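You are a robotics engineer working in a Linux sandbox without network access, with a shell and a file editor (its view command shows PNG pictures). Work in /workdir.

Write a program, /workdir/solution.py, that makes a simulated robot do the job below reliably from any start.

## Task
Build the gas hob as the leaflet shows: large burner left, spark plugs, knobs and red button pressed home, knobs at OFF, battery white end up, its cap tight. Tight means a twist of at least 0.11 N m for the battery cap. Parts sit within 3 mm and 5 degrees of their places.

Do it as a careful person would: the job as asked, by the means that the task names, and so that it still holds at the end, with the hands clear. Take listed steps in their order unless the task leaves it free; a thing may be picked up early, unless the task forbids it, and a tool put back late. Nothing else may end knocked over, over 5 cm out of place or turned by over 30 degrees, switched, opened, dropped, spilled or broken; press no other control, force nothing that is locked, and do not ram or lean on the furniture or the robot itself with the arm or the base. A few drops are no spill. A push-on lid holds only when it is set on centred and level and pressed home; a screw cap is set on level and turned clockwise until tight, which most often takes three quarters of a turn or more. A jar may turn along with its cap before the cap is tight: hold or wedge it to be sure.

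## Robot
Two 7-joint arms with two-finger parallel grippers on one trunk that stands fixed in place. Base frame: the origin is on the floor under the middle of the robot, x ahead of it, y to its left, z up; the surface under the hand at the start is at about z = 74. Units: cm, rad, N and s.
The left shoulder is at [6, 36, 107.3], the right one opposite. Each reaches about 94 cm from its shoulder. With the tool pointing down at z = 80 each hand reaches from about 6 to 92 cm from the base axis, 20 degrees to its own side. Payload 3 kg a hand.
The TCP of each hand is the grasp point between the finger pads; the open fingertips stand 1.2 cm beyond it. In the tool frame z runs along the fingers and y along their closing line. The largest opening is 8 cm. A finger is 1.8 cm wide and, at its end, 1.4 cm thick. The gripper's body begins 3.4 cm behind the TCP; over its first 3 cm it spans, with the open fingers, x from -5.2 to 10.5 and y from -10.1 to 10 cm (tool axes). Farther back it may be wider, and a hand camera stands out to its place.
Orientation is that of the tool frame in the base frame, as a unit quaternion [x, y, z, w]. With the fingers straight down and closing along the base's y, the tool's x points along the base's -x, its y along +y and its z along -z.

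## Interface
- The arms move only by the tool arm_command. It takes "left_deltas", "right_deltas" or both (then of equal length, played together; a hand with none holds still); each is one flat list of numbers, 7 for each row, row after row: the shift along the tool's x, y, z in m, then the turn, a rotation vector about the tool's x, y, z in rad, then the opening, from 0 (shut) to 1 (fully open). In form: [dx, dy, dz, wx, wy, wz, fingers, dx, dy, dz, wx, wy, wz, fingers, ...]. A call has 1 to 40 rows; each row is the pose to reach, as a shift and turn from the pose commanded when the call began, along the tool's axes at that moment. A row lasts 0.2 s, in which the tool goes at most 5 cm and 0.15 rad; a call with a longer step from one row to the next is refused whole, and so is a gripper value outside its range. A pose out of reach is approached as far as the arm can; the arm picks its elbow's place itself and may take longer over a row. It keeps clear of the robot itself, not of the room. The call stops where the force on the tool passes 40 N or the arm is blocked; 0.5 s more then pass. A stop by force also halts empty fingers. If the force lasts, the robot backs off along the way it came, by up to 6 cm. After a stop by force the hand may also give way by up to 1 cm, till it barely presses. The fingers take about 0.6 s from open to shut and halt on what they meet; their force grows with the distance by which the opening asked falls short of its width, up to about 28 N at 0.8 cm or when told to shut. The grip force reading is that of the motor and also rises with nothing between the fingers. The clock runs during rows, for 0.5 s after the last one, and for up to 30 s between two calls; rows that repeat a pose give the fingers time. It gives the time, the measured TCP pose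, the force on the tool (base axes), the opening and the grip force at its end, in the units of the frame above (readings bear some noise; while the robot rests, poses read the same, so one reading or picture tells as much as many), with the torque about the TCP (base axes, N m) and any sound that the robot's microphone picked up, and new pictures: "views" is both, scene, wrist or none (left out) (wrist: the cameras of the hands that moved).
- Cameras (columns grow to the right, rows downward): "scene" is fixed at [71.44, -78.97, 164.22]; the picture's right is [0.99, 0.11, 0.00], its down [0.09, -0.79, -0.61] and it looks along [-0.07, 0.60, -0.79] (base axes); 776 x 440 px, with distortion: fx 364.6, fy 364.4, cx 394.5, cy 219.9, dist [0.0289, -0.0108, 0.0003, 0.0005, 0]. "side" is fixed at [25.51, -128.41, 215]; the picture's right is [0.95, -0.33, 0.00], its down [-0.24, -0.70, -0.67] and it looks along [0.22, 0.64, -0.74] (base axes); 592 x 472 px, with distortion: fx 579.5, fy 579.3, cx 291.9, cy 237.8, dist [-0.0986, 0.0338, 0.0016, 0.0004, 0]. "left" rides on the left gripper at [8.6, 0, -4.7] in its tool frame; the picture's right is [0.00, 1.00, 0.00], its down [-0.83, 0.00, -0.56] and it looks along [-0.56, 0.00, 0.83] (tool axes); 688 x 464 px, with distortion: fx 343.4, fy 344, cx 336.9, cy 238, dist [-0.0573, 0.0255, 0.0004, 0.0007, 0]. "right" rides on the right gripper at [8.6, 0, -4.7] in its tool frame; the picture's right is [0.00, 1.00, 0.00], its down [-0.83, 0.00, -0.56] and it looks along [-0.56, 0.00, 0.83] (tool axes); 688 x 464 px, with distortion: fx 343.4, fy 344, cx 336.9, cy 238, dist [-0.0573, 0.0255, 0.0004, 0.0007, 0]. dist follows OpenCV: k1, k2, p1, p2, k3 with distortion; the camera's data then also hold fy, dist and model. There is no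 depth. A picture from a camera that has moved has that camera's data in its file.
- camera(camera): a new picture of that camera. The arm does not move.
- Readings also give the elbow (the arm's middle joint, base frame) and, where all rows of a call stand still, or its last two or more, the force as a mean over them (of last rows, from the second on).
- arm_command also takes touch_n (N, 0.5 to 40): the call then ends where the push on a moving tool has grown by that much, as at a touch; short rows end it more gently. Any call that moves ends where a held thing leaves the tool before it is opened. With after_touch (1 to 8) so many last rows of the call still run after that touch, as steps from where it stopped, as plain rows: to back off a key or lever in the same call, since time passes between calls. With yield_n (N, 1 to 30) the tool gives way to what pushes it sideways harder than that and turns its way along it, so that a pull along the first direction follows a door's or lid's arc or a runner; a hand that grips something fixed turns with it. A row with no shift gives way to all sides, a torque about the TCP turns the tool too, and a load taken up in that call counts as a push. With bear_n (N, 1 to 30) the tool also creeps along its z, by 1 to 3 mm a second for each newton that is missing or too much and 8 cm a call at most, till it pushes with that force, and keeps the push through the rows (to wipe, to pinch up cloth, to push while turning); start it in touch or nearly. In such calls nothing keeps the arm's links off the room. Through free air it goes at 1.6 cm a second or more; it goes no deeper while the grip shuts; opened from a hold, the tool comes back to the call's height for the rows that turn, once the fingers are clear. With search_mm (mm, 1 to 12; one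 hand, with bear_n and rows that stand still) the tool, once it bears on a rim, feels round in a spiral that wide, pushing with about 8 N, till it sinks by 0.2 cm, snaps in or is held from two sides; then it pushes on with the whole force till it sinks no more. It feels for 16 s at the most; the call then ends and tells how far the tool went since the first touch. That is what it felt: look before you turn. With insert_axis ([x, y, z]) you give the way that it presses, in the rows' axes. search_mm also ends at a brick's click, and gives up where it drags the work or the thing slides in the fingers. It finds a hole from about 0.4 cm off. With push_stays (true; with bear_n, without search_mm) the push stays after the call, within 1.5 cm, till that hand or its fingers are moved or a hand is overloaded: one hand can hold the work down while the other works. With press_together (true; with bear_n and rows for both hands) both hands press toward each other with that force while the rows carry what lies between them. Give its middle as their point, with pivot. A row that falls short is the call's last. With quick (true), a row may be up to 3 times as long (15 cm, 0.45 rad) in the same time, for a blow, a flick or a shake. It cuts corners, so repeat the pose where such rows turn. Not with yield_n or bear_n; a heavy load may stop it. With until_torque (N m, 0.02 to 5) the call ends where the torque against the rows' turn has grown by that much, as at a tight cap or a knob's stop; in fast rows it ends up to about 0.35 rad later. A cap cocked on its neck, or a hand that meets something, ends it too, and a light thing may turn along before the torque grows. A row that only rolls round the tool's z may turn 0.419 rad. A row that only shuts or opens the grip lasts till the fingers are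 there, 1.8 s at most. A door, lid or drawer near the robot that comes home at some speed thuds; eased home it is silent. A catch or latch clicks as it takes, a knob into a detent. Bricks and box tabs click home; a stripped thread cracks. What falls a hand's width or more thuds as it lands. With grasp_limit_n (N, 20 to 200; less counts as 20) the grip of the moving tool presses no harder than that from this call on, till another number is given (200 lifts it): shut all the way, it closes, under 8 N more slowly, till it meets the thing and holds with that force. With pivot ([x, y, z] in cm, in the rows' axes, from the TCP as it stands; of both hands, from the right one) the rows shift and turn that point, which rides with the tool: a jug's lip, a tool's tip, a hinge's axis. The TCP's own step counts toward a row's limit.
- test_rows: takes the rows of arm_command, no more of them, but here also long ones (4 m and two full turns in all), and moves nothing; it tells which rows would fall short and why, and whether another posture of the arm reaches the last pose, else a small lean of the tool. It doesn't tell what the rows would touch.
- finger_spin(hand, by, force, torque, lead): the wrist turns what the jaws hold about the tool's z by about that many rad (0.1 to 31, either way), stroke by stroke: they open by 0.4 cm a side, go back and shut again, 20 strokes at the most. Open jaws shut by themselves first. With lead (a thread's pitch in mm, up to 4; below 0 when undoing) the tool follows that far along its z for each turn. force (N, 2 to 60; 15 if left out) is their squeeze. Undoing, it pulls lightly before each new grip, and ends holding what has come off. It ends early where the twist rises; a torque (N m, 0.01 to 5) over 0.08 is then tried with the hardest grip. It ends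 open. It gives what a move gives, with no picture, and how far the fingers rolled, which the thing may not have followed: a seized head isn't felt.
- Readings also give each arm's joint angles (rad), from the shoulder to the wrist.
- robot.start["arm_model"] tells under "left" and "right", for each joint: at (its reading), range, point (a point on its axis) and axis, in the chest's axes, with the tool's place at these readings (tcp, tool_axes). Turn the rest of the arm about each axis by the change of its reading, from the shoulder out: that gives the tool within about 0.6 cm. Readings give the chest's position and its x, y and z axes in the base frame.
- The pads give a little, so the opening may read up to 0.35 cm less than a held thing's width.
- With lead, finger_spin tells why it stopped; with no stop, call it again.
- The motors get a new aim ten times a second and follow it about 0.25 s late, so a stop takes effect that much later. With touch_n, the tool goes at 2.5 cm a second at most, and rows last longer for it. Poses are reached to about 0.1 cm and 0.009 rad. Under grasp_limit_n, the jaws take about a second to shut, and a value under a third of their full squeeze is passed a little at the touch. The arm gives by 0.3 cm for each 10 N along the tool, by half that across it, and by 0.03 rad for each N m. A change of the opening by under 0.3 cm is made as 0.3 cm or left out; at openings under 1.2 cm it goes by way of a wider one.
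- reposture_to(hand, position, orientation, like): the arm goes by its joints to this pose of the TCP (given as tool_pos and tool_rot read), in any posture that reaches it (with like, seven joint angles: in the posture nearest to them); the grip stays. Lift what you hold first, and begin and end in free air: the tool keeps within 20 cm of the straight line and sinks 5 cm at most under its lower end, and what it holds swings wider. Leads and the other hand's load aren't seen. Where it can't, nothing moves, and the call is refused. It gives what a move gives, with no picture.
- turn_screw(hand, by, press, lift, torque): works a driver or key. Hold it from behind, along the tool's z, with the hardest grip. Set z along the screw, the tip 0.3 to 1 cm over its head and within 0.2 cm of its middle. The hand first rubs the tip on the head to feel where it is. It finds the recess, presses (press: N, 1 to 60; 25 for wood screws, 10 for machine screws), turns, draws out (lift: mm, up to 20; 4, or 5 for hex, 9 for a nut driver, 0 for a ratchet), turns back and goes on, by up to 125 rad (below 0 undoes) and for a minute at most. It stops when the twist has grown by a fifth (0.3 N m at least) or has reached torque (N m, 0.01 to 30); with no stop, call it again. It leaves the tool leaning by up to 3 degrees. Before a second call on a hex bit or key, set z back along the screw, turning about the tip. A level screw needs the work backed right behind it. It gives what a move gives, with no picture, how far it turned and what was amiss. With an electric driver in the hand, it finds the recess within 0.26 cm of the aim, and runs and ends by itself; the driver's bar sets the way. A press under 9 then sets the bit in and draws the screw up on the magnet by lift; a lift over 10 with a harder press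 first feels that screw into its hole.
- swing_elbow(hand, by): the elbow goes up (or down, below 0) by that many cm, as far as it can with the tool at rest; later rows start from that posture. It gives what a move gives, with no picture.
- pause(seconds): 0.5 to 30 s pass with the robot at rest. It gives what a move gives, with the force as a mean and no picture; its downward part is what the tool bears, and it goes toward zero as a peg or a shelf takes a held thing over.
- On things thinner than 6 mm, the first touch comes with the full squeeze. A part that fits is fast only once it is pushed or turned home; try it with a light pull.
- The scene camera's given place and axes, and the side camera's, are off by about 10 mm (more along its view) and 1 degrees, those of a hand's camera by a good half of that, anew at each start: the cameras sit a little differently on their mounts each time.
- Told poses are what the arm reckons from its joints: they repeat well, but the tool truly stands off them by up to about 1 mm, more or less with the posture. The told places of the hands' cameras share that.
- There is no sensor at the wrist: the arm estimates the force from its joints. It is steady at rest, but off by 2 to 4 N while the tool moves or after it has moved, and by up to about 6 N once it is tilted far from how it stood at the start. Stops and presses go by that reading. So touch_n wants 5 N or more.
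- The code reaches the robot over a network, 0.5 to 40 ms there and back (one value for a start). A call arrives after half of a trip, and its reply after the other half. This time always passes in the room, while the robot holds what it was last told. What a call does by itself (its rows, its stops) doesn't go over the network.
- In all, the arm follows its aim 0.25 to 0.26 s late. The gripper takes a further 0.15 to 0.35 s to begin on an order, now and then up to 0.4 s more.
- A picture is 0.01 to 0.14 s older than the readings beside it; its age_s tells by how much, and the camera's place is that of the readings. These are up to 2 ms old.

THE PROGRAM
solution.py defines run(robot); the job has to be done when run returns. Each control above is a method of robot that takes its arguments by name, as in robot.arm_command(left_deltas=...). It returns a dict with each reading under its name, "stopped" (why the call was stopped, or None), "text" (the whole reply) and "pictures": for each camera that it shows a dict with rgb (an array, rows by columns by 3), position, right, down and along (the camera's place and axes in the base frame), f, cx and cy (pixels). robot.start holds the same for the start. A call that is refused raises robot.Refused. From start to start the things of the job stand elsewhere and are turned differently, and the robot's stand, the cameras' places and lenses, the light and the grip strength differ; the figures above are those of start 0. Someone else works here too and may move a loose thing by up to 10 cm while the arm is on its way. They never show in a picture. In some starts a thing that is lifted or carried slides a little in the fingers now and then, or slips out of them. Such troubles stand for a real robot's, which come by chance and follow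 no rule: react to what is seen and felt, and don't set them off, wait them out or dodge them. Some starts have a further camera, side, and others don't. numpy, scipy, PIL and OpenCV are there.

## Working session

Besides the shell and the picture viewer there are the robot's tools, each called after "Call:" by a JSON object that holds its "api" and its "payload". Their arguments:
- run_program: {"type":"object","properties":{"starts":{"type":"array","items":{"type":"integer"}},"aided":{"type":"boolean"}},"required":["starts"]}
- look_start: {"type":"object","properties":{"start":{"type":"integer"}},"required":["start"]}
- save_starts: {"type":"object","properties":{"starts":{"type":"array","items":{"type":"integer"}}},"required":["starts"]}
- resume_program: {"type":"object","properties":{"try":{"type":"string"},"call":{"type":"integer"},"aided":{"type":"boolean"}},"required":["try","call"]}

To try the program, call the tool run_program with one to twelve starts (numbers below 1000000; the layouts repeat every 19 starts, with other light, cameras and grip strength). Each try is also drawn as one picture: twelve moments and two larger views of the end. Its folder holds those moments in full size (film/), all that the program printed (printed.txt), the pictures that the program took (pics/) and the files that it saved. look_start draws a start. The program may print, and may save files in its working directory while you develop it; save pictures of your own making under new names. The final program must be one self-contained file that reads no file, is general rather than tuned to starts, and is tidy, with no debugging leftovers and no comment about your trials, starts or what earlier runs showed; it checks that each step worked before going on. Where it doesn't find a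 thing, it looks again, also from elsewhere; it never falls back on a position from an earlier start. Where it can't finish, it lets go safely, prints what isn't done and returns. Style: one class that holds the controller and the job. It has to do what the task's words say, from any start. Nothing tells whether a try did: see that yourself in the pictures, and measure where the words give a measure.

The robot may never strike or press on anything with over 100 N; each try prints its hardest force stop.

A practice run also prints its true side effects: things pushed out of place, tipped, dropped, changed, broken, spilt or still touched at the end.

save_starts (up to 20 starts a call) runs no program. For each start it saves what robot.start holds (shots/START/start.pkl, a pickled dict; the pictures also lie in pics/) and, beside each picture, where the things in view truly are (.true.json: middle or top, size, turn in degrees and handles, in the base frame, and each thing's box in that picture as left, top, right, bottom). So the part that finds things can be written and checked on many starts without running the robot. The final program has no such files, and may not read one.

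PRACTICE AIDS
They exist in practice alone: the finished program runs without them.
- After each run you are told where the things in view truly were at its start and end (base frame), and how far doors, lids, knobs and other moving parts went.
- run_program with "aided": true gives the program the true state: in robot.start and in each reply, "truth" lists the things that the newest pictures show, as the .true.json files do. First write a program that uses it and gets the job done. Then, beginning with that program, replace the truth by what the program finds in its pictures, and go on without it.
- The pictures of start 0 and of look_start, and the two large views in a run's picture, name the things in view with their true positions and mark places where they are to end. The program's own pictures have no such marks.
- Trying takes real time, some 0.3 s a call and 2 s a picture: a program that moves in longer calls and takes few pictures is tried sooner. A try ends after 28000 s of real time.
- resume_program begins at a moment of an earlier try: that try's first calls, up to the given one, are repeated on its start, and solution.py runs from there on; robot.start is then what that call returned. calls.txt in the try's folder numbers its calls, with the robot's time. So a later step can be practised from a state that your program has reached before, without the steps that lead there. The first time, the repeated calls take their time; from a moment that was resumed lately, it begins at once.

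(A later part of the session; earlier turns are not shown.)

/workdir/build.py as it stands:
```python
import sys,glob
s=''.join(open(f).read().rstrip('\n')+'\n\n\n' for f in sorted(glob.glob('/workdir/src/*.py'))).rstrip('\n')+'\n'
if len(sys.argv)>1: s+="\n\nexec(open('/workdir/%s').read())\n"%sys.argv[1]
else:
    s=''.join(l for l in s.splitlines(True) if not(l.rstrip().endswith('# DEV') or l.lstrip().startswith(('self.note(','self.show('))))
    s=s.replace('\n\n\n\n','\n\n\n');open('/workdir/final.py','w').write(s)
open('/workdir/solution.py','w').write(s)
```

```bash
cd /workdir && echo '{"attempts":5}' > cfg.json && rm -rf src_v4 && cp -r src src_v4 && python3 build.py && python3 lint.py; wc -l solution.py; awk 'length>120' solution.py | wc -l; grep -nE "DEV|note\(|show\(|open\(|pickle|truth" solution.py; sed -n 1,330p solution.py
```

```text
unused globals {'_', 'run'}
Setback dups set() undefined set() unused set()
HobBuilder dups set() undefined set() unused {'build', '__init__'}
long []
2113 solution.py
0
import functools
import itertools
from types import SimpleNamespace as Record

import cv2
import numpy as np
from scipy.ndimage import grey_closing, maximum_filter1d
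from scipy.optimize import least_squares
from scipy.spatial.transform import Rotation

# Lengths are in cm, angles in rad, poses are 4 x 4 matrices.
DEG = np.pi / 180
TABLE = 74.0


class Setback(Exception):
    """A step did not go as meant; it may be tried again."""


# ---------------------------------------------------------------- poses

def shift(x=0.0, y=0.0, z=0.0):
    pose = np.eye(4)
    pose[:3, 3] = x, y, z
    return pose


def turn(x=0.0, y=0.0, z=0.0):
    pose = np.eye(4)
    pose[:3, :3] = cv2.Rodrigues(np.array([x, y, z], float))[0]
    return pose


def twist(six):
    return shift(*six[:3]) @ turn(*six[3:6])


def flat(x, y, z, yaw=0.0):
    return shift(x, y, z) @ turn(z=yaw)


def spun(pose, yaw):
    """The pose turned about the vertical through its origin."""
    return shift(*pose[:3, 3]) @ turn(z=yaw) @ shift(*-pose[:3, 3]) @ pose


def inverse(pose):
    back = np.eye(4)
    back[:3, :3] = pose[:3, :3].T
    back[:3, 3] = -pose[:3, :3].T @ pose[:3, 3]
    return back


def moved(pose, points):
    return np.asarray(points, float) @ pose[:3, :3].T + pose[:3, 3]


def rotvec(pose):
    return Rotation.from_matrix(pose[:3, :3]).as_rotvec()


def heading(pose):
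    return float(np.arctan2(pose[1, 0] - pose[0, 1], pose[0, 0] + pose[1, 1]))


def lean(pose):
    return float(np.arccos(np.clip(pose[2, 2], -1, 1)))


def wrap(angle, period=2 * np.pi):
    return (angle + period / 2) % period - period / 2


def apart(a, b):
    return float(np.linalg.norm(a[:2, 3] - b[:2, 3]))


def angle_between(a, b):
    return float(np.linalg.norm(rotvec(inverse(a) @ b)))


def altered(record, **changes):
    return Record(**{**vars(record), **changes})


def unit(vectors):
    return vectors / np.maximum(np.linalg.norm(vectors, axis=-1, keepdims=True), 1e-9)


# ---------------------------------------------------------------- solid models

def circle(x, y, z, r):
    """Points and tangents of a level circle."""
    count = 20 if r < 0.62 else 40 if r < 1.67 else 64 if r < 4 else 100
    a = (np.arange(count) + 0.5) * 2 * np.pi / count
    return np.c_[x + r * np.cos(a), y + r * np.sin(a), np.full(count, z), -np.sin(a), np.cos(a), 0 * a]


def line(a, b, count):
    """Points and tangents of a straight edge."""
    a, b = np.array(a, float), np.array(b, float)
    along = (np.arange(count)[:, None] + 0.5) / count
    return np.c_[a + along * (b - a), np.tile(unit(b - a), (count, 1))]


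def lathe(profile, rims=None, at=(0.0, 0.0)):
    """A solid of revolution; the (r, z) profile runs up the outside, and rims lists its sharp corners."""
    profile = np.array(profile, float)
    rims = range(len(profile)) if rims is None else rims
    marks = [circle(*at, profile[i, 1], profile[i, 0]) for i in rims if profile[i, 0] > 0]
    return Record(lathes=[(np.array(at, float), profile)], boxes=[], marks=np.vstack(marks + [np.zeros((0, 6))]))


def box(low, high, pose=np.eye(4), spacing=0.4, bare=False):
    corner = np.array([low, high], float)
    marks = [np.zeros((0, 6))]
    for axis in range(0 if bare else 3):
        count = int(np.ceil((corner[1, axis] - corner[0, axis]) / spacing + 0.37))
        for i, j in np.ndindex(2, 2):
            ends = np.zeros((2, 3))
            ends[:, axis] = corner[:, axis]
            ends[:, (axis + 1) % 3] = corner[i, (axis + 1) % 3]
            ends[:, (axis + 2) % 3] = corner[j, (axis + 2) % 3]
            marks.append(line(*moved(pose, ends), count))
    return Record(lathes=[], boxes=[(inverse(pose), corner)], marks=np.vstack(marks))


def drawn(*marks):
    """Edges without a solid: prints and holes."""
    return Record(lathes=[], boxes=[], marks=np.vstack(marks))


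def union(*shapes):
    return Record(lathes=[a for s in shapes for a in s.lathes], boxes=[a for s in shapes for a in s.boxes],
                  marks=np.vstack([s.marks for s in shapes]))


def placed(shape, pose):
    """The shape as it stands at an upright pose."""
    return Record(lathes=[(moved(pose, [*at, 0])[:2], profile + [0, pose[2, 3]]) for at, profile in shape.lathes],
                  boxes=[(into @ inverse(pose), corner) for into, corner in shape.boxes],
                  marks=np.c_[moved(pose, shape.marks[:, :3]), shape.marks[:, 3:] @ pose[:3, :3].T])


def hidden(shape, points, eye, skip=0.1):
    """Which of the points the shape hides from the eye; all in the shape's frame."""
    way = unit(eye - points)
    blocked = np.zeros(len(points), bool)
    with np.errstate(all="ignore"):
        for at, profile in shape.lathes:
            middle = np.r_[at, (profile[:, 1].max() + profile[:, 1].min()) / 2]
            bound = np.hypot(profile[:, 0].max(), np.ptp(profile[:, 1]) / 2)
            near = np.nonzero(np.linalg.norm(np.cross(middle - points, way), axis=1) < bound)[0]
            p, d = points[near] - np.r_[at, 0], way[near]
            (r0, z0), (r1, z1) = profile.T, np.roll(profile, -1, axis=0).T
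            level = np.abs(z1 - z0) < 1e-6
            t = (z0[level] - p[:, 2:]) / d[:, 2:]
            r = np.hypot(p[:, :1] + t * d[:, :1], p[:, 1:2] + t * d[:, 1:2])
            hit = ((t > skip) & ((r - r0[level]) * (r - r1[level]) < 0)).any(axis=1)
            r0, z0, r1, z1 = r0[~level], z0[~level], r1[~level], z1[~level]
            slope = (r1 - r0) / (z1 - z0)
            r, grow = r0 + slope * (p[:, 2:] - z0), slope * d[:, 2:]
            a = (d[:, :2] ** 2).sum(1, keepdims=True) - grow ** 2
            b = (p[:, :2] * d[:, :2]).sum(1, keepdims=True) - r * grow
            root = np.sqrt(b * b - a * ((p[:, :2] ** 2).sum(1, keepdims=True) - r * r))
            for t in ((-b + root) / a, (-b - root) / a):
                z = p[:, 2:] + t * d[:, 2:]
                hit |= ((t > skip) & ((z - z0) * (z - z1) < 0)).any(axis=1)
            blocked[near] |= hit
        for into, corner in shape.boxes:
            p, d = moved(into, points), way @ into[:3, :3].T
            t0, t1 = (corner[0] - p) / d, (corner[1] - p) / d
            enter, leave = np.minimum(t0, t1).max(axis=1), np.maximum(t0, t1).min(axis=1)
            blocked |= leave > np.maximum(enter, 0) + skip / 4
    return blocked


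def outline(shape, eye):
    """Points and tangents of the shape's edges and contours, and which of them the eye sees."""
    marks, seen = [shape.marks], [np.ones(len(shape.marks), bool)]
    for at, profile in shape.lathes:
        dx, dy = eye[:2] - at
        for (r0, z0), (r1, z1) in zip(profile[:-1], profile[1:]):
            if z1 - z0 < 0.33:
                continue
            cosine = (r0 + (r1 - r0) / (z1 - z0) * (eye[2] - z0)) / max(np.hypot(dx, dy), 1e-6)
            count = int(np.ceil((z1 - z0) / 0.16 + 0.37))
            for side in (-1, 1):
                a = np.arctan2(dy, dx) + side * np.arccos(np.clip(cosine, -1, 1))
                out = np.array([np.cos(a), np.sin(a)])
                marks.append(line([*(at + (r0 + 0.002) * out), z0], [*(at + (r1 + 0.002) * out), z1], count))
                seen.append(np.full(count, abs(cosine) < 0.9))
    marks = np.vstack(marks)
    seen = np.concatenate(seen) & ~hidden(shape, marks[:, :3], eye)
    seen &= np.abs((marks[:, 3:] * unit(eye - marks[:, :3])).sum(axis=1)) < 0.95
    return marks, seen


# ---------------------------------------------------------------- the robot's hand

HANDS = {"left": 1, "right": -1}
DOWN = np.diag([-1.0, 1.0, -1.0, 1.0])
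MOUNT = shift(8.6, 0, -4.7) @ turn(y=-0.5982) @ turn(z=np.pi / 2)
FULL_OPENING = 8.0
FINGERTIP = 1.2


def aim(yaw=0.0, tilt=0.0, roll=0.0):
    """Tool orientation; a positive tilt points the fingers away from the camera's side."""
    return turn(z=yaw) @ turn(y=-tilt) @ turn(x=roll) @ DOWN


def finger_blocks(opening):
    gap = opening / 2
    blocks = [((-0.9, gap, -0.7), (0.9, gap + 1.45, FINGERTIP)),
              ((-1.0, gap + 0.7, -1.7), (1.0, gap + 2.1, -0.7)),
              ((-1.1, gap + 1.2, -3.4), (1.1, gap + 2.75, -1.7))]
    return blocks + [((a[0], -b[1], a[2]), (b[0], -a[1], b[2])) for a, b in blocks]


def finger_screen(opening):
    return union(*[box(np.subtract(a, 0.05), np.add(b, 0.05), bare=True) for a, b in finger_blocks(opening)])


BODY_BLOCKS = [((-2.2, -10.2, -5.0), (2.2, 10.2, -3.4)), ((-3.2, -10.4, -11.0), (3.2, 10.4, -5.0)),
               ((-5.4, -2.2, -8.5), (-2.8, 2.2, -4.2)), ((7.0, -1.8, -8.5), (11.0, 1.8, -4.2)),
               ((3.0, -0.8, -10.0), (8.0, 0.8, -6.5)), ((-6.0, -6.0, -26.0), (6.0, 6.0, -10.0))]

# ---------------------------------------------------------------- the hob and its parts

# The hob's frame lies on its top plate between the burners, with x to the back and y to the left.
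PLATE = 6.2
BURNER, SOCKET, SPINDLE, PEG = 8.8, 3.7, -10.39, 5.82


def hob_model():
    pieces = [lathe([(0.79, 0), (1.01, 0), (1.01, 0.36), (0.9, 0.54), (0.79, 0.54)], (0, 1, 2, 4), (SPINDLE, 0))]
    for y in (BURNER, -BURNER):
        pieces += [lathe([(0, 0), (0.385, 0), (0.385, 0.38), (0.14, 0.69), (0, 0.69)], (1, 3), (a * PEG, y + b * PEG))
                   for a in (-1, 1) for b in (-1, 1)]
        pieces += [lathe([(0, 0), (1.2, 0), (1.2, 1.59), (0.88, 1.81), (0, 1.81)], None, (0, y)),
                   lathe([(0, 0), (0.65, 0), (0.65, 0.64), (0.56, 0.81), (0.5, 0.81), (0.36, 0.66), (0.36, 0.1),
                          (0, 0.1)], (1, 4), (SOCKET, y)),
                   lathe([(0, 0), (1.29, 0), (1.29, 0.52), (1.1, 0.7), (0.3, 0.7), (0.3, 2.08), (0.2, 2.18), (0, 2.18)],
                         (1, 2, 4, 5), (SPINDLE, y)),
                   drawn(circle(SPINDLE, y + 3.15, 0, 0.37), circle(SPINDLE, y - 3.15, 0, 0.21))]
    return union(*pieces)


HOB = hob_model()
HOB_BODY = box((-12.6, -18.05, -PLATE), (9.5, 18.05, 0), bare=True)
WHOLE_HOB = union(HOB, HOB_BODY)
HOB_EDGES = union(*[box((-12.6 + inset, -18.05 + inset, -PLATE), (9.5 - inset, 18.05 - inset, -drop), spacing=0.2)
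                    for inset, drop in ((0, 0.8), (0.25, 0.25), (0.8, 0))])
BLOCK_HOLES = [(name, shift(0, y, 0.44)) for name, y in (("spark plug", -3.58), ("battery", 0), ("spark plug", 3.58))]


def ring_model(inner, outer, height, flare=0.0):
    return lathe([(inner + flare, 0), (outer, 0), (outer, height), (inner, height)])


def base_model(outer, neck):
    return lathe([(1.25, 0), (1.79, 0), (1.79, 0.7), (outer, 1.0), (outer, 1.9), (neck, 1.9), (neck, 2.24),
                  (neck - 0.1, 2.4), (1.25, 2.4)], (0, 1, 3, 4, 5, 7, 8))


def cap_model(spigot, rim):
    return lathe([(0, 0), (spigot - 0.1, 0), (spigot, 0.1), (spigot, 0.5), (rim, 0.5), (rim, 0.9), (0.7 * rim, 1.07),
                  (0, 1.15)], (1, 4, 5))


def bowl_model():
    dish = lathe([(1.27, 0), (5, 0), (5.6, 1.4), (5.39, 1.4), (4.85, 0.2), (1.27, 0.2)], (1, 2, 3, 4, 5))
    return union(dish, drawn(circle(SOCKET, 0, 0.2, 0.885)))


def support_model():
    return union(*[box(low, high, turn(z=k * np.pi / 2), 0.6) for k in range(4) for low, high in (
        ((6.3, -7, 0), (7, 7, 0.78)), ((6.3, -0.3, 0.78), (7, 0.3, 4.4)), ((2, -0.3, 4.4), (7, 0.3, 5.33)))])


def knob_model():
    mark = [(0.31, 0.17, 2.39), (1.75, 0.17, 2.39), (1.75, -0.17, 2.39), (0.31, -0.17, 2.39)]
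    return union(ring_model(0, 1.735, 0.8), box((-1.6, -0.645, 0.8), (1.6, 0.645, 2.34), spacing=0.25),
                 drawn(*[line(mark[k - 1], mark[k], 10 if k % 2 else 3) for k in range(4)]))


def block_model():
    return union(box((-1.78, -5.16, 0), (1.78, 5.16, 1.55)), drawn(circle(0, 0, 1.55, 0.77)))


def kind(shape, count, radius, height, tint, period=0.0, tumble=180):
    """period is the turn after which the thing looks the same (0 if round), tumble the most that it lies tilted."""
    return Record(shape=shape, count=count, radius=radius, height=height, tint=tint, period=period, tumble=tumble * DEG,
                  slender=height > 2 * radius)


KINDS = {
    "spark plug": kind(lathe([(0, 0), (0.37, 0), (0.37, 2.7), (0.19, 2.87), (0.05, 2.87), (0.05, 3.25), (0.21, 3.25),
                              (0.21, 3.3), (0, 3.3)], (1, 3, 7)), 2, 0.37, 3.3, "pale", tumble=125),
    "drip bowl": kind(bowl_model(), 2, 5.6, 1.4, "pale", 2 * np.pi, tumble=36),
    "large burner base": kind(base_model(2.68, 2.11), 1, 2.68, 2.4, "pale"),
    "small burner base": kind(base_model(2.09, 1.51), 1, 2.09, 2.4, "pale"),
    "large flame ring": kind(ring_model(2.19, 2.76, 1.09, 0.06), 1, 2.76, 1.09, "warm", tumble=90),
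    "small flame ring": kind(ring_model(1.59, 2.17, 1.08, 0.06), 1, 2.17, 1.08, "warm", tumble=90),
    "large burner cap": kind(cap_model(2.11, 2.89), 1, 2.89, 1.15, "dark"),
    "small burner cap": kind(cap_model(1.49, 2.29), 1, 2.29, 1.15, "dark"),
    "pan support": kind(support_model(), 2, 9.9, 5.33, "dark", np.pi / 2, tumble=36),
    "bezel": kind(ring_model(1.355, 2.045, 0.85, 0.1), 2, 2.04, 0.85, "pale", tumble=90),
    "knob": kind(knob_model(), 2, 1.73, 2.38, "dark", 2 * np.pi),
    "battery": kind(lathe([(0, 0), (0.72, 0), (0.72, 3.64), (0.72, 4.81), (0.235, 4.81), (0.235, 5), (0, 5)],
                          (1, 2, 3, 5)), 1, 0.72, 5.0, "green"),
    "battery cap": kind(lathe([(1.05, 0), (1.48, 0), (1.48, 1.6), (1.1, 1.8), (0.6, 1.8), (0.6, 2.3), (0.5, 2.38),
                               (0, 2.38), (0, 1.2), (1.05, 1.2)], (0, 1, 2, 4, 6)), 1, 1.48, 2.38, "dark"),
    "red button": kind(lathe([(0.59, 0), (1.04, 0), (1.04, 0.95), (0.79, 1.21), (0, 1.21), (0, 0.8), (0.59, 0.8)],
                             (0, 1, 2, 3)), 1, 1.04, 1.2, "red"),
    "block": kind(block_model(), 1, 5.46, 1.55, "warm", np.pi, tumble=0),
}


# ---------------------------------------------------------------- pictures

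WIDE = (8, 5, 3, 2, 1.5, 1.2)


def make_view(picture):
    """A picture with its lens and the camera's told pose."""
    told = np.eye(4)
    told[:3, :3] = Rotation.from_matrix(np.array([picture[k] for k in ("right", "down", "along")]).T).as_matrix()
    told[:3, 3] = picture["position"]
```

```bash
cd /workdir && sed -n 330,600p solution.py
```

```text
    told[:3, 3] = picture["position"]
    rgb = cv2.GaussianBlur(np.asarray(picture["rgb"], np.float32), (0, 0), 0.7)
    lens = np.array([[picture["f"], 0, picture["cx"]], [0, picture.get("fy", picture["f"]), picture["cy"]], [0, 0, 1]])
    grain = float(np.median(np.linalg.norm(np.diff(cv2.blur(rgb, (1, 3))[::4], axis=1), axis=2)))
    return Record(rgb=rgb, lens=lens, dist=np.array(picture.get("dist", np.zeros(5)), float), told=told, pose=told,
                  grain=grain, screens=[])


def project(view, points, camera=None):
    q = moved(inverse(view.pose if camera is None else camera), points)
    depth = np.maximum(q[..., 2], 0.01)
    x, y = np.clip(q[..., 0] / depth, -3, 3), np.clip(q[..., 1] / depth, -3, 3)
    k1, k2, p1, p2, k3 = view.dist
    r2 = np.minimum(x * x + y * y, 2.5)
    radial = 1 + r2 * (k1 + r2 * (k2 + r2 * k3))
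    u = x * radial + 2 * p1 * x * y + p2 * (r2 + 2 * x * x)
    v = y * radial + p1 * (r2 + 2 * y * y) + 2 * p2 * x * y
    return np.stack([u * view.lens[0, 0] + view.lens[0, 2], v * view.lens[1, 1] + view.lens[1, 2]], axis=-1)


def rays(view, pixels):
    plain = cv2.undistortPoints(np.array(pixels, float).reshape(-1, 1, 2), view.lens, view.dist).reshape(-1, 2)
    return np.c_[plain, np.ones(len(plain))] @ view.pose[:3, :3].T


def at_height(view, pixels, z):
    way = rays(view, pixels)
    return view.pose[:3, 3] + way * (z - view.pose[2, 3]) / np.minimum(way[:, 2:], -1e-3)


def inside(view, pixels, margin=3):
    rows, columns = view.rgb.shape[:2]
    return ((pixels >= margin) & (pixels < [columns - margin, rows - margin])).all(axis=-1)


def sample(image, pixels):
    pixels = np.asarray(pixels, np.float32)
    grid = pixels if pixels.ndim == 3 else pixels[:, None]
    values = cv2.remap(image, grid, None, cv2.INTER_CUBIC, borderMode=cv2.BORDER_REPLICATE)
    return values if pixels.ndim == 3 else values[:, 0]


def unscreened(view, points, others=(), camera=None):
    """Which points are in the picture and behind neither the fingers nor the other (shape, pose) pairs."""
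    camera = view.pose if camera is None else camera
    free = inside(view, project(view, points, camera))
    for shape, pose in [*view.screens, *others]:
        back = inverse(pose)
        free[free] = ~hidden(shape, moved(back, points[free]), moved(back, camera[:3, 3]), 0.15)
    return free


def expected(view, shape, pose, others=(), camera=None):
    """The model edges that the picture should show: their mask, model points, pixels and pixel normals."""
    camera = view.pose if camera is None else camera
    marks, seen = outline(shape, moved(inverse(pose), camera[:3, 3]))
    seen[seen] = unscreened(view, moved(pose, marks[seen, :3]), others, camera)
    marks = marks[seen]
    pixels = project(view, moved(pose, marks[:, :3]), camera)
    along = unit(project(view, moved(pose, marks[:, :3] + 0.01 * marks[:, 3:]), camera) - pixels)
    return seen, marks[:, :3], pixels, along[:, ::-1] * [1, -1]


def nearest_edges(view, pixels, normals, reach):
    """Offset to the likeliest picture edge along each normal, and its contrast from 0 to 1."""
    if not len(pixels):
        return np.zeros(0), np.zeros(0)
    steps = np.arange(-np.ceil(reach) - 1.5, np.ceil(reach) + 1.6, 0.5)
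    grid = pixels[:, None] + steps[:, None] * normals[:, None]
    sideways = (normals[:, ::-1] * [1, -1])[:, None]
    colours = sum(sample(view.rgb, grid + k * sideways) for k in (-1, 0, 1)) / 3
    slope = np.linalg.norm(colours[:, 2:] - colours[:, :-2], axis=2)
    slope = (slope - 1.6 * view.grain) / (colours.mean(axis=(1, 2))[:, None] + 50)
    before, here, after = slope[:, :-2], slope[:, 1:-1], slope[:, 2:]
    offset = steps[2:-2] + 0.25 * (before - after) / np.minimum(before - 2 * here + after, -1e-9)
    contrast = np.where((here >= before) & (here > after), np.clip(here / 0.03, 0, 1), 0)
    worth = contrast * (np.abs(here) + 0.05) ** 0.5 * np.exp(-(np.clip(offset, -99, 99) / reach) ** 2)
    best = np.arange(len(pixels)), worth.argmax(axis=1)
    return np.clip(offset[best], -reach - 1, reach + 1), contrast[best]


def solve(scene, start, spread, reaches=(3, 2, 1.5, 1.2)):
    """Fit parameters to picture edges.

    scene(x) lists (view, camera pose, shape, pose, others); spread is each parameter's prior doubt.
    """
    start, spread = np.array(start, float), np.array(spread, float)
    x = start.copy()
    for reach in reaches:
        found = []
        for view, camera, shape, pose, others in scene(x):
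            _, points, pixels, normals = expected(view, shape, pose, others, camera)
            offset, contrast = nearest_edges(view, pixels, normals, reach)
            found.append((points, pixels + offset[:, None] * normals, normals, contrast))

        def misses(at):
            return np.concatenate([((project(view, moved(pose, points), camera) - goal) * normals).sum(axis=1)
                                   for (view, camera, _, pose, _), (points, goal, normals, _) in zip(scene(at), found)])

        contrast = np.concatenate([f[3] for f in found])
        miss = misses(x)
        slopes = np.array([(misses(x + 1e-4 * e) - miss) / 1e-4 for e in np.eye(len(x))]).T
        step = np.zeros(len(x))
        for _ in range(5):
            weight = contrast / (1 + ((miss + slopes @ step) / (0.35 * reach)) ** 2) ** 2
            step = -np.linalg.solve(slopes.T @ (weight[:, None] * slopes) + np.diag(spread ** -2.0),
                                    slopes.T @ (weight * miss) + (x - start) / spread ** 2)
        x += step
    return x


def agreement(view, shape, pose, others=(), tolerance=1.0):
    """The share of the expected edges that the picture shows, and how many are expected."""
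    _, _, pixels, normals = expected(view, shape, pose, others)
    offset, contrast = nearest_edges(view, pixels, normals, 1.2 * tolerance)
    return float((contrast * np.exp(-(offset / tolerance) ** 4)).sum() / max(len(pixels), 1)), len(pixels)


def clear_pixels(view):
    """Mask of the pixels that the fingers leave free."""
    mask = np.ones(view.rgb.shape[:2], np.float32)
    for shape, pose in view.screens:
        for into, corner in shape.boxes:
            points = moved(pose @ inverse(into), [corner[i, (0, 1, 2)] for i in np.ndindex(2, 2, 2)])
            cv2.fillConvexPoly(mask, cv2.convexHull(project(view, points).astype(np.int32)), 0)
    return cv2.erode(mask, np.ones((9, 9)), borderValue=0)


def from_above(view, centre, half, cell):
    """The picture laid on the level plane through centre (rows along x), and where that is known."""
    steps = np.arange(-int(half / cell), int(half / cell) + 1) * cell
    points = np.stack(np.broadcast_arrays(centre[0] + steps[:, None], centre[1] + steps, centre[2]), axis=-1)
    pixels = project(view, points)
    return sample(view.rgb, pixels), sample(view.clear, pixels) > 0.9


def edge_maps(image, known, blur):
    """Edge evidence for eight directions of the normal."""
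    light = cv2.blur(image.mean(axis=2), (7, 7)) + 50
    dx, dy = (cv2.Sobel(image, cv2.CV_32F, a, b, scale=1 / 8) for a, b in ((0, 1), (1, 0)))
    xx, yy, xy = ((a * b).sum(axis=2) for a, b in ((dx, dx), (dy, dy), (dx, dy)))
    angles = np.arange(8) * np.pi / 8
    slopes = [np.sqrt(np.maximum(xx * c * c + yy * s * s + 2 * xy * c * s, 0)) / light
              for c, s in zip(np.cos(angles).tolist(), np.sin(angles).tolist())]
    maps = []
    for k in range(8):
        lead = np.maximum(slopes[k] - slopes[(k + 4) % 8] - 0.004, 0)
        evidence = lead / (0.6 * cv2.dilate(lead, np.ones((5, 5))) + 0.4 * lead + 0.012)
        evidence = cv2.GaussianBlur(evidence, (0, 0), blur) - 0.5 * cv2.blur(evidence, (15, 15))
        maps.append(np.where(known, evidence, 0.05).astype(np.float32))
    return np.array(maps)


def scan(view, centre, radius, trials, blur=0.7, keep=1):
    """Slide each trial, a (shape, pose near centre), over the level plane; the best (score, pose) of each."""
    eye = view.pose[:3, 3]
    cell = max(1.1 * np.linalg.norm(eye - centre) / view.lens[0, 0], 0.09)
    prints = []
    for shape, pose in trials:
        marks, seen = outline(shape, moved(inverse(pose), eye))
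        marks = marks[seen][::max(1, seen.sum() // 160)]
        ends = [moved(pose, marks[:, :3] + k * marks[:, 3:]) - eye for k in (0, 0.01)]
        a, b = ((eye + e * (centre[2] - eye[2]) / np.minimum(e[:, 2:], -0.01) - centre)[:, :2] / cell for e in ends)
        sides = np.rint(np.arctan2(*(b - a).T[::-1]) * 8 / np.pi + 4).astype(int) % 8
        prints.append((np.rint(np.clip(a, -22 / cell, 22 / cell)).astype(int), sides, seen.sum() ** 0.5))
    slide = int(radius / cell) + 1
    size = max(np.abs(spots).max() for spots, _, _ in prints)
    maps = edge_maps(*from_above(view, centre, (size + slide + 0.5) * cell, cell), blur)
    windows = np.lib.stride_tricks.sliding_window_view(maps, (2 * slide + 1,) * 2, axis=(1, 2))
    found = []
    for (spots, sides, weight), (_, pose) in zip(prints, trials):
        score = sum(windows[k, i, j] for k, (i, j) in zip(sides, spots + size)) / len(sides)
        middle = (eye[2] - pose[2, 3]) / (eye[2] - centre[2])
        for _ in range(keep):
            i, j = np.unravel_index(score.argmax(), score.shape)
            found.append((weight * score[i, j], shift(*(np.array([i, j]) - slide) * cell * middle) @ pose))
            score[max(i - 8, 0):i + 9, max(j - 8, 0):j + 9] = -1
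    return found


def best_of(found):
    return max(found, key=lambda entry: entry[0])


def first(results):
    return next(filter(None, results), None)


def fit_pose(views, shape, pose, spread, others=(), reaches=(3, 2, 1.5, 1.2)):
    """Refine a pose; spread is its doubt along and about its own axes, 0 where it is known."""
    free = np.nonzero(spread)[0]

    def posed(x):
        six = np.zeros(6)
        six[free] = x
        return pose @ twist(six)

    def scene(x):
        at = posed(x)
        return [(view, view.pose, shape, at, others) for view in views]

    return posed(solve(scene, np.zeros(len(free)), np.array(spread)[free], reaches))


def find_hob(view, guess, radius, yaws, heights, shape=HOB):
    """How well the hob fits, and its pose as this picture alone shows it."""
    found = []
    for height in heights:
        level = shift(z=height) @ guess
        found += scan(view, level[:3, 3], radius, [(shape, level @ turn(z=yaw)) for yaw in yaws], blur=1.2)
    found.sort(key=lambda entry: -entry[0])
    poses = [fit_pose([view], shape, pose, (1, 1, 1, 0.02, 0.02, 0.05), reaches=(6, 4, 3, 2, 1.5, 1.2))
             for _, pose in found[:3]]
    return best_of([(agreement(view, shape, pose)[0], pose) for pose in poses])


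def shades(rgb):
    """Green over red, green over blue and brightness, all as logarithms."""
    red, green, blue = np.moveaxis(np.log(np.maximum(rgb, 0) + 12), -1, 0)
    return np.stack([green - red, green - blue, green], axis=-1)


def silhouette(view, shape, pose):
    """Mask of the pixels that the shape covers."""
    mask = np.zeros(view.rgb.shape[:2], np.uint8)
    corners = [moved(inverse(into), [c[i, (0, 1, 2)] for i in np.ndindex(2, 2, 2)]) for into, c in shape.boxes]
    points = moved(pose, np.vstack([shape.marks[:, :3], *corners]))
    pixels = project(view, points)
    low = np.clip(pixels.min(axis=0) - 8, 0, mask.shape[::-1]).astype(int)
    high = np.clip(pixels.max(axis=0) + 8, 0, mask.shape[::-1]).astype(int)
    size = high - low
    if size.min() > 1:
        count = np.maximum(size // (1 + size.max() // 130), 1)
        grid = np.meshgrid(*[low[k] + (np.arange(count[k]) + 0.5) * size[k] / count[k] - 0.5 for k in (0, 1)])
        far = view.pose[:3, 3] + 150 * rays(view, np.stack(grid, axis=-1))
        back = inverse(pose)
        hit = hidden(shape, moved(back, far), moved(back, view.pose[:3, 3])).reshape(count[::-1])
        mask[low[1]:high[1], low[0]:high[0]] = cv2.resize(hit.astype(np.float32), tuple(size.tolist())) > 0.5
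    return mask


def calibration(views, hob):
    """The camera's offset on its mount and the hob's pose that fit all the views of one hand."""
    points, x = HOB.marks[::25, :3], np.zeros(10)
    for radius, yaws, heights, least in ((5, (-3, -1.5, 0, 1.5, 3), (-2, -1, 0, 1, 2), 0.5),
                                         (1.5, (-1, 0, 1), (-0.4, 0, 0.4), 0.6)):
        fits = [(view, *find_hob(view, hob @ flat(*x[6:]), radius, np.multiply(yaws, DEG), heights)) for view in views]
        good = [(view, inverse(view.pose) @ pose) for view, score, pose in fits if score > least]

        def misses(x):
            gaps = [moved(twist(x[:6]) @ seen, points) - moved(inverse(view.told) @ hob @ flat(*x[6:]), points)
                    for view, seen in good]
            return np.r_[np.ravel(gaps), x * [0.1, 0.1, 0.1, 5, 5, 5, 0, 0, 3, 0]]

        x = least_squares(misses, x, loss="soft_l1", f_scale=0.1).x
        for view in views:
            view.pose = view.told @ twist(x[:6])
            view.clear = clear_pixels(view)
    if len(good) < 4:
        raise Setback("the hand camera could not be calibrated on the hob")

    def scene(x):
        return [(view, shift(*x[10 + 3 * k:13 + 3 * k]) @ view.told @ twist(x[:6]), HOB, hob @ flat(*x[6:10]), ())
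                for k, view in enumerate(views)]

    x = solve(scene, np.r_[x[:8], 0, x[9], np.zeros(3 * len(views))],
              np.r_[1, 1, 1, 0.1, 0.1, 0.1, 1, 1, 0.02, 0.1, np.full(3 * len(views), 0.02)], (4, 3, 2, 1.5, 1.2))
    return twist(x[:6]), hob @ flat(*x[6:10])


# ---------------------------------------------------------------- finding things on the table
```

```bash
cd /workdir && cat src/e_plan.py; sed -n 268,288p src/f_job.py
```

```text
# ---------------------------------------------------------------- reach and room

def skin(shape, spacing=0.16):
    """Points all over a shape's surface."""
    points = []
    for at, profile in shape.lathes:
        for a, b in zip(profile, np.roll(profile, -1, axis=0)):
            for r, z in np.linspace(a, b, int(np.linalg.norm(b - a) / spacing) + 2):
                angles = np.linspace(0, 2 * np.pi, int(2 * np.pi * r / spacing) + 2)
                points.append(np.c_[at[0] + r * np.cos(angles), at[1] + r * np.sin(angles), z + 0 * angles])
    for into, (low, high) in shape.boxes:
        ticks = [np.linspace(a, b, int((b - a) / spacing) + 2) for a, b in zip(low, high)]
        for axis in range(3):
            faces = np.meshgrid(*[t[[0, -1]] if k == axis else t for k, t in enumerate(ticks)])
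            points.append(moved(inverse(into), np.stack(faces, axis=-1).reshape(-1, 3)))
    return np.vstack(points)


def block_skin(blocks, spacing):
    return skin(union(*[box(low, high, bare=True) for low, high in blocks]), spacing)


SKINS = {name: skin(sort.shape) for name, sort in KINDS.items()}
HOB_SKIN = skin(WHOLE_HOB)
BODY_SKIN = np.vstack([block_skin(BODY_BLOCKS[:4], 0.55), block_skin(BODY_BLOCKS[4:], 1.2)])
WRIST_SKIN = skin(lathe([(0, -7), (4, -6), (7, -1)]), 1.0)


@functools.lru_cache(500)
def finger_skin(*openings):
    return block_skin([block for opening in openings for block in finger_blocks(opening)], 0.45)


OPEN_HAND_SKIN = np.vstack([BODY_SKIN, finger_skin(FULL_OPENING)])
MARGINS = 0.25, 0.5, 1.0
PLAIN_POSTURE = [0.0, 0.0, 0.0, 2.2, 0.0, 1.1, 0.0]


def headroom(heights, pose, points):
    """The least height of the points above the height map."""
    points = moved(pose, points)
    return float((points[:, 2] - heights[cell_of(points)]).min())


def stance(hand, pose):
    """Position, yaw, tilt and roll of the tool, the yaw counted within the wrist's range."""
    axes, middle = pose @ DOWN, bearing(hand, pose) - HANDS[hand] * 45 * DEG
    yaw = middle + wrap(np.arctan2(axes[1, 0], axes[0, 0]) - middle)
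    return np.r_[pose[:3, 3], yaw, np.arcsin(np.clip(axes[2, 0], -1, 1)), np.arctan2(axes[2, 1], axes[2, 2])]


def other_hand(hand):
    return "left" if hand == "right" else "right"


def rest_pose(hand):
    return shift(35, 41 * HANDS[hand], 113) @ aim()


def shoulder(hand):
    return np.array([6.0, 36.0 * HANDS[hand], 107.3])


def bearing(hand, pose):
    x, y, _ = moved(pose, [0, 0, -20.7]) - shoulder(hand)
    return np.arctan2(y, x)


def wrist_of(hand, pose):
    way = bearing(hand, pose)
    outward = np.array([np.cos(way), np.sin(way), 0])
    return moved(pose, [0, 0, -20.7]) - 8.8 * unit(outward - (outward @ pose[:3, 2]) * pose[:3, 2])


def awkwardness(hand, pose):
    """Grows as the tool leans out in line with the forearm, where the elbow swings wide or the wrist flips over."""
    x, y, z = wrist_of(hand, pose) - shoulder(hand)
    stretch = np.linalg.norm([x, y, z])
    forearm = np.arctan2(z, np.hypot(x, y)) - np.arccos(min((stretch ** 2 + 476) / (78.6 * stretch), 1)) - 0.21
    out, side, down = (turn(z=-bearing(hand, pose)) @ pose)[:3, 2]
    bend = np.pi / 2 + forearm - np.arctan2(out, -down)
    return max(0.25 - bend, 0) * (3 + 30 * min(abs(side), 0.3))


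def strain(hand, pose):
    """The cost of holding the tool at a pose; infinite where the arm cannot."""
    way, wrist = bearing(hand, pose), wrist_of(hand, pose)
    stretch = np.linalg.norm(wrist - shoulder(hand))
    rolled = stance(hand, pose)[3] - way
    if not 26 < stretch < 70 or abs(rolled + HANDS[hand] * 45 * DEG) > 150 * DEG:
        return np.inf
    if np.hypot(*(wrist - rest_pose(other_hand(hand))[:3, 3])[:2]) < 23:
        return np.inf
    return 0.25 * rolled ** 2 + 0.1 * max(stretch - 64, 30 - stretch, 0) + 0.003 * stretch


def route(hand, poses, pace):
    """Tool poses along the straight stretches through the given ones, at most pace apart."""
    stances = [stance(hand, pose) for pose in poses]
    steps = []
    for a, b in zip(stances[:-1], stances[1:]):
        count = int(max(np.linalg.norm(b[:3] - a[:3]) / pace, (abs(b[3] - a[3]) + np.hypot(*(b - a)[4:])) / 0.14)) + 1
        steps += [shift(*s[:3]) @ aim(*s[3:]) for s in np.linspace(a, b, count + 1)[1:]]
    return steps


def between(hand, start, goal, share, offset, leaning=1):
    """A tool pose part of the way from start to goal, set off by the offset; upright if leaning is 0."""
    middle = (1 - share) * stance(hand, start) + share * stance(hand, goal)
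    return shift(*middle[:3] + offset) @ aim(middle[3], *leaning * middle[4:])


def least_height(hand, pose, heights, points):
    """The height of the tool at which the points on it, or the wrist, would touch the height map."""
    wrist = shift(*wrist_of(hand, pose))
    return pose[2, 3] - min(headroom(heights, pose, points), headroom(heights, wrist, WRIST_SKIN))


def high_way(hand, start, goal, heights, points):
    """The corners of a way that leads up and across to above the goal."""
    ways = []
    for back in (0, 8, 16):
        corners = [start, between(hand, start, goal, 0.5, [-back, 0, 0]), goal]
        safe = max(least_height(hand, pose, heights, points) for pose in route(hand, corners, 1.5)) + 1.5
        corners = [shift(z=max(safe - pose[2, 3], 0)) @ pose for pose in corners]
        ways.append((-safe - back / 4 - 15 * (strain(hand, corners[1]) == np.inf), corners))
    return best_of(ways)[1]


def looking(point, distance, yaw, tilt):
    """The tool pose from which its camera sees the point in the middle of the picture."""
    camera = aim(yaw, tilt) @ MOUNT
    return shift(*(np.asarray(point) - distance * camera[:3, 2] - camera[:3, 3])) @ aim(yaw, tilt)


# ---------------------------------------------------------------- ways to hold the parts

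AROUND = range(0, 360, 15)
LAST_RESORT = 12


def grips(tip, width, yaws=(0,), x=0.0, play=1.1, tilts=(0, 10, -10, 20, -20, 30, -30, -40), rough=False, back=0.0):
    """Holds with the fingertips at the height tip of the part.

    A play below 0 spreads the fingers inside the part; a rough hold is too loose to fit it with; back sets the
    fingers off the part's middle, to the side toward which the hand leans.
    """
    found = []
    for yaw, tilt in itertools.product(np.multiply(yaws, DEG), np.multiply(tilts, DEG)):
        height = tip + 0.5 * np.cos(tilt) + 0.9 * abs(np.sin(tilt))
        pose = flat(x, 0, height, yaw) @ shift(-np.sign(tilt) * back) @ aim(0, tilt) @ shift(z=-0.7)
        cost = LAST_RESORT * (back > 0) + 1.5 * rough + 2 * abs(tilt) + 6 * tilt ** 2
        found.append(Record(pose=pose, width=width, ready=width + play, grip=0.0 if play > 0 else FULL_OPENING,
                            cost=cost, rough=rough, fixed=False))
    return found


def round_grips(tip, width, **options):
    """Holds on a round part, with some that lean far over to take it from beside a wall."""
    leaning = dict(options, tilts=(-48, -42, -36, -28, -20, -12, 12, 20, 26), rough=True, back=0.6)
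    return grips(tip, width, **options) + grips(tip, width, **leaning)


HOLDS = {
    "spark plug": round_grips(2.0, 0.7, play=1.3),
    "drip bowl": grips(0.32, 7.1, AROUND, play=-1.6, tilts=(0, 8, -8, 16, -16)),
    "large burner base": round_grips(0.7, 5.3),
    "small burner base": round_grips(0.7, 4.15),
    "large flame ring": round_grips(0.15, 5.5),
    "small flame ring": round_grips(0.15, 4.3),
    "large burner cap": round_grips(0.13, 5.75),
    "small burner cap": round_grips(0.13, 4.55),
    "pan support": grips(4.35, 0.6, (0, 180), x=2.95, play=1.2),
    "bezel": round_grips(0.12, 4.05),
    "knob": grips(1.0, 1.3, (0, 180), play=1.2) + round_grips(0.15, 3.4, yaws=AROUND, rough=True),
    "battery": round_grips(3.9, 1.4, play=1.4),
    "battery cap": round_grips(0.8, 2.95, tilts=(0, 10, -10)) + grips(0.8, 2.95, tilts=(20, -20, -30), rough=True),
    "red button": round_grips(0.15, 2.05),
}
WAISTS = {"spark plug": (2.2, 1.4, 0.6), "battery": (4.45, 3.0, 1.4), "knob": (0.55,), "bezel": (0.45,),
          "large burner base": (1.45,), "large flame ring": (0.55,), "large burner cap": (0.7,), "battery cap": (0.9,),
          "small burner base": (1.45,), "small flame ring": (0.55,), "small burner cap": (0.7,), "red button": (0.55,)}


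def grabs(name, pose):
    """Holds from above on a fallen part; they are rough unless the fingers close across its axis at its first waist."""
    points, found = moved(pose, SKINS[name]), []
    for k, height in enumerate(WAISTS.get(name, ()) if lean(pose) > 8 * DEG else ()):
        waist = moved(pose, [0, 0, height])
        depth = np.clip(waist[2] - points[:, 2].min() - 0.07, 0.25, 0.75)
        for yaw in np.arctan2(pose[1, 2], pose[0, 2]) + np.arange(0, 360, 15) * DEG:
            for tilt in np.array([-49, -46, -42, -38, -28, -15, 0, 10, 20, 25]) * DEG:
                inset = max(depth * abs(np.sin(tilt)), 0.9 - 1.2 * abs(tilt))
                beyond = (depth - inset * abs(np.sin(tilt))) / np.cos(tilt)
                tool = shift(*waist) @ aim(yaw, tilt) @ shift(np.sign(tilt) * (inset - 0.9), 0, beyond - FINGERTIP)
                x, y, _ = np.abs(moved(inverse(tool), points)).T
                askew, width = abs(tool[:3, 1] @ pose[:3, 2]), round(2 * y[x < 1.3].max(), 1)
                if width < FULL_OPENING - 1 and (askew < 0.02 or abs(tilt) < 30 * DEG):
                    cost = 2 + 2 * abs(tilt) + 4 * askew + 0.4 * abs(height - KINDS[name].height / 2)
                    found.append(Record(pose=inverse(pose) @ tool, width=width, ready=width + 1.0, grip=0.0, fixed=True,
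                                        cost=cost, rough=askew > 0.02 or k > 0 or name == "knob"))
    return found


def shoves(name, pose, way):
    """Holds in name only, with the shut fingers just behind a part that is to be pushed along the way."""
    points, middle, found = moved(pose, SKINS[name]), middle_of(name, pose), []
    for yaw, tilt in itertools.product(range(0, 360, 15), (0, 15, -15, -30)):
        attitude = aim(np.arctan2(way[1], way[0]) + yaw * DEG, tilt * DEG)
        fingers = moved(attitude, finger_skin(0.0))
        z = points[:, 2].min() + 0.15 - fingers[:, 2].min()
        back = (fingers[fingers[:, 2] + z < points[:, 2].max()] @ way).max() - ((points - middle) @ way).min() + 0.2
        found.append(Record(pose=inverse(pose) @ shift(*(middle - back * way)[:2], z) @ attitude, width=0.0, ready=0.0,
                            fixed=True, cost=abs(tilt) * DEG + 3 * abs(np.sin(2 * yaw * DEG))))
    return sorted(found, key=lambda hold: hold.cost)


def let_downs(name, hold):
    """Each (cost, pose about the origin) in which a hold can let a part go over a level surface.

    A slender part has to be stood up exactly or else laid down. A squat one tips upright by itself from half way
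    over, a flat one from nearly on its edge; one that is upside down is let fall a little to get that far.
    """
    sort, found = KINDS[name], []
    thin = sort.height < 0.55 * sort.radius
    for tilt in [np.arctan2(-hold.pose[2, 0], -hold.pose[2, 2]), *np.arange(-80, 51, 5) * DEG]:
        attitude = aim(0, tilt) @ inverse(hold.pose)
        x, y, _ = middle_of(name, attitude)
        attitude = shift(-x, -y, -moved(attitude, SKINS[name])[:, 2].min()) @ attitude
        lift, tipped = max(0.25 - moved(attitude @ hold.pose, BODY_SKIN)[:, 2].min(), 0), lean(attitude)
        if sort.slender:
            cost, lift = (2 * lift + 30 * tipped if tipped < 3 * DEG else 14 + 30 * abs(tipped - np.pi / 2)), 0
        elif tipped < (77 if thin else 48) * DEG:
            cost = 5 * tipped
        else:
            cost = 8 + 10 * abs(tipped - (77 if thin else 90) * DEG)
        if abs(tilt) < (54 if sort.slender else 81) * DEG and lift < (3.3 if tipped > 1 else 0.5):
            found.append((cost + lift + abs(tilt), shift(z=lift) @ attitude))
    return sorted(found, key=lambda entry: entry[0])


def settled(name, pose):
    """The measured pose, put right where the thing plainly rests on the table or on the hob's plate."""
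    if KINDS[name].tumble == 90 * DEG and pose[2, 2] < 0:
        pose = pose @ shift(z=KINDS[name].height) @ turn(y=np.pi)
    lowest = moved(pose, SKINS[name])[:, 2].min()
    for level in (TABLE, TABLE + PLATE):
        if lean(pose) < 5 * DEG and abs(pose[2, 3] - level) < 0.2:
            return flat(*middle_of(name, pose)[:2], level, heading(pose))
        if lean(pose) > 60 * DEG and abs(lowest - level) < 0.3:
            return shift(z=level - lowest) @ pose
    return pose


def step(name, x, y, z, above, way="set"):
    """A part, its seat in the hob's frame, how far above the seat it is free of the hob, and how it goes on."""
    return Record(name=name, seat=shift(x, y, z), above=above, way=way)


SIZES = (("large", BURNER), ("small", -BURNER))
STEPS = [*[step("spark plug", SOCKET, y, 0.1, 0.8, "press") for _, y in SIZES],
         *[step("drip bowl", 0, y, 0, 3.5) for _, y in SIZES],
         *[step(f"{size} burner base", 0, y, 0.2, 1.7) for size, y in SIZES],
         *[step(f"{size} flame ring", 0, y, 2.1, 0.6) for size, y in SIZES],
         *[step(f"{size} burner cap", 0, y, 2.7, 0.6) for size, y in SIZES],
         *[step("pan support", 0, y, 0, 1.5) for _, y in SIZES],
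         *[step("bezel", SPINDLE, y, 0, 2.2) for _, y in SIZES],
         *[step("knob", SPINDLE, y, 0.9, 1.4, "press") for _, y in SIZES],
         step("battery", SPINDLE, 0, -3.8, 4.4, "drop"),
         step("battery cap", SPINDLE, 0, 0, 1.3, "screw"),
         step("red button", SPINDLE, 0, 1.82, 0.7, "press")]
LEFT_TO_GO = {"set": 0, "press": 0, "drop": 0.9, "screw": 0.44}


def variants(name, pose):
    """The poses in which a thing looks the same as in this one."""
    return [pose @ turn(z=yaw) for yaw in np.arange(0, 2 * np.pi - 0.01, KINDS[name].period or 15 * DEG)]


def misplacement(name, error):
    """How much of the allowed error a part uses up, given its pose counted from its seat."""
    turned = abs(wrap(heading(error), KINDS[name].period)) if KINDS[name].period else 0
    return max(np.hypot(*error[:2, 3]) / 0.26, error[2, 3] / 0.3, max(lean(error), turned) / (4.5 * DEG))


def variant_near(name, pose, other):
    return min(variants(name, pose), key=lambda variant: angle_between(variant, other))
        if not self.reaches(hand, above):
            self.unwind(hand)
        self.move(hand, above, pace=3, views="wrist")
        view, fitted = self.view(hand), [thing for thing in self.things if thing.fitted]
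        shape = union(HOB, *[placed(KINDS[thing.name].shape, inverse(self.hob) @ thing.pose) for thing in fitted])
        score, pose = find_hob(view, self.hob, 12, np.arange(-30, 31, 2) * DEG, (0,), shape)
        self.note("follow", score, (pose - self.hob)[:3, 3].round(2), (heading(pose) - heading(self.hob)) / DEG)
        pose, self.upset = flat(*pose[:2, 3], TABLE + PLATE, heading(pose)), False
        if score < 0.45 or apart(pose, self.hob) < 0.2 and angle_between(pose, self.hob) < 0.8 * DEG:
            return False
        for thing in fitted:
            thing.pose = pose @ inverse(self.hob) @ thing.pose
        self.hob = pose
        return True

    def calibrate(self, hand):
        """Learn how the hand's camera sits on its mount from views of the hob."""
        side, views = HANDS[hand], []
        for x, y, distance, yaw, tilt in ((-3, 4, 28, 0, -10), (-3, 5, 24, -60, -10), (-6, 4, 19, 0, 20),
                                          (-6, 5, 19, 30, -30), (-6, 5, 19, 85, 15), (-4, 4, 24, 150, -10)):
            views.append(self.look_at(hand, moved(self.hob, [x, side * y, 0]), distance, -side * yaw * DEG, tilt * DEG))
```

```bash
cd /workdir && cat build.py && head -5 src/a_geom.py && python3 - <<'E'
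s=open('src/a_geom.py').read()
doc='''"""Build the gas hob in the leaflet's order.

The hand cameras are calibrated on the hob, and the parts are found by fitting solid models to the edges in their
pictures. Each part is measured from near by, carried low, lined up over its seat, set, pressed or screwed home and
then checked in a new picture. A part that has been moved or has slipped is looked for and taken up again.
"""
'''
if not s.startswith('"""'): open('src/a_geom.py','w').write(doc+s)
E
python3 build.py && python3 lint.py && head -14 solution.py && cp solution.py final_v2.py && md5sum solution.py
```

```text
import sys,glob
s=''.join(open(f).read().rstrip('\n')+'\n\n\n' for f in sorted(glob.glob('/workdir/src/*.py'))).rstrip('\n')+'\n'
if len(sys.argv)>1: s+="\n\nexec(open('/workdir/%s').read())\n"%sys.argv[1]
else:
    s=''.join(l for l in s.splitlines(True) if not(l.rstrip().endswith('# DEV') or l.lstrip().startswith(('self.note(','self.show('))))
    s=s.replace('\n\n\n\n','\n\n\n');open('/workdir/final.py','w').write(s)
open('/workdir/solution.py','w').write(s)
import functools
import itertools
from types import SimpleNamespace as Record

import cv2
unused globals {'run', '_'}
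Setback dups set() undefined set() unused set()
HobBuilder dups set() undefined set() unused {'__init__', 'build'}
long []
"""Build the gas hob in the leaflet's order.

The hand cameras are calibrated on the hob, and the parts are found by fitting solid models to the edges in their
pictures. Each part is measured from near by, carried low, lined up over its seat, set, pressed or screwed home and
then checked in a new picture. A part that has been moved or has slipped is looked for and taken up again.
"""
import functools
import itertools
from types import SimpleNamespace as Record

import cv2
import numpy as np
from scipy.ndimage import grey_closing, maximum_filter1d
from scipy.optimize import least_squares
650bcd2f7671f567140ce2242a130045  solution.py
```

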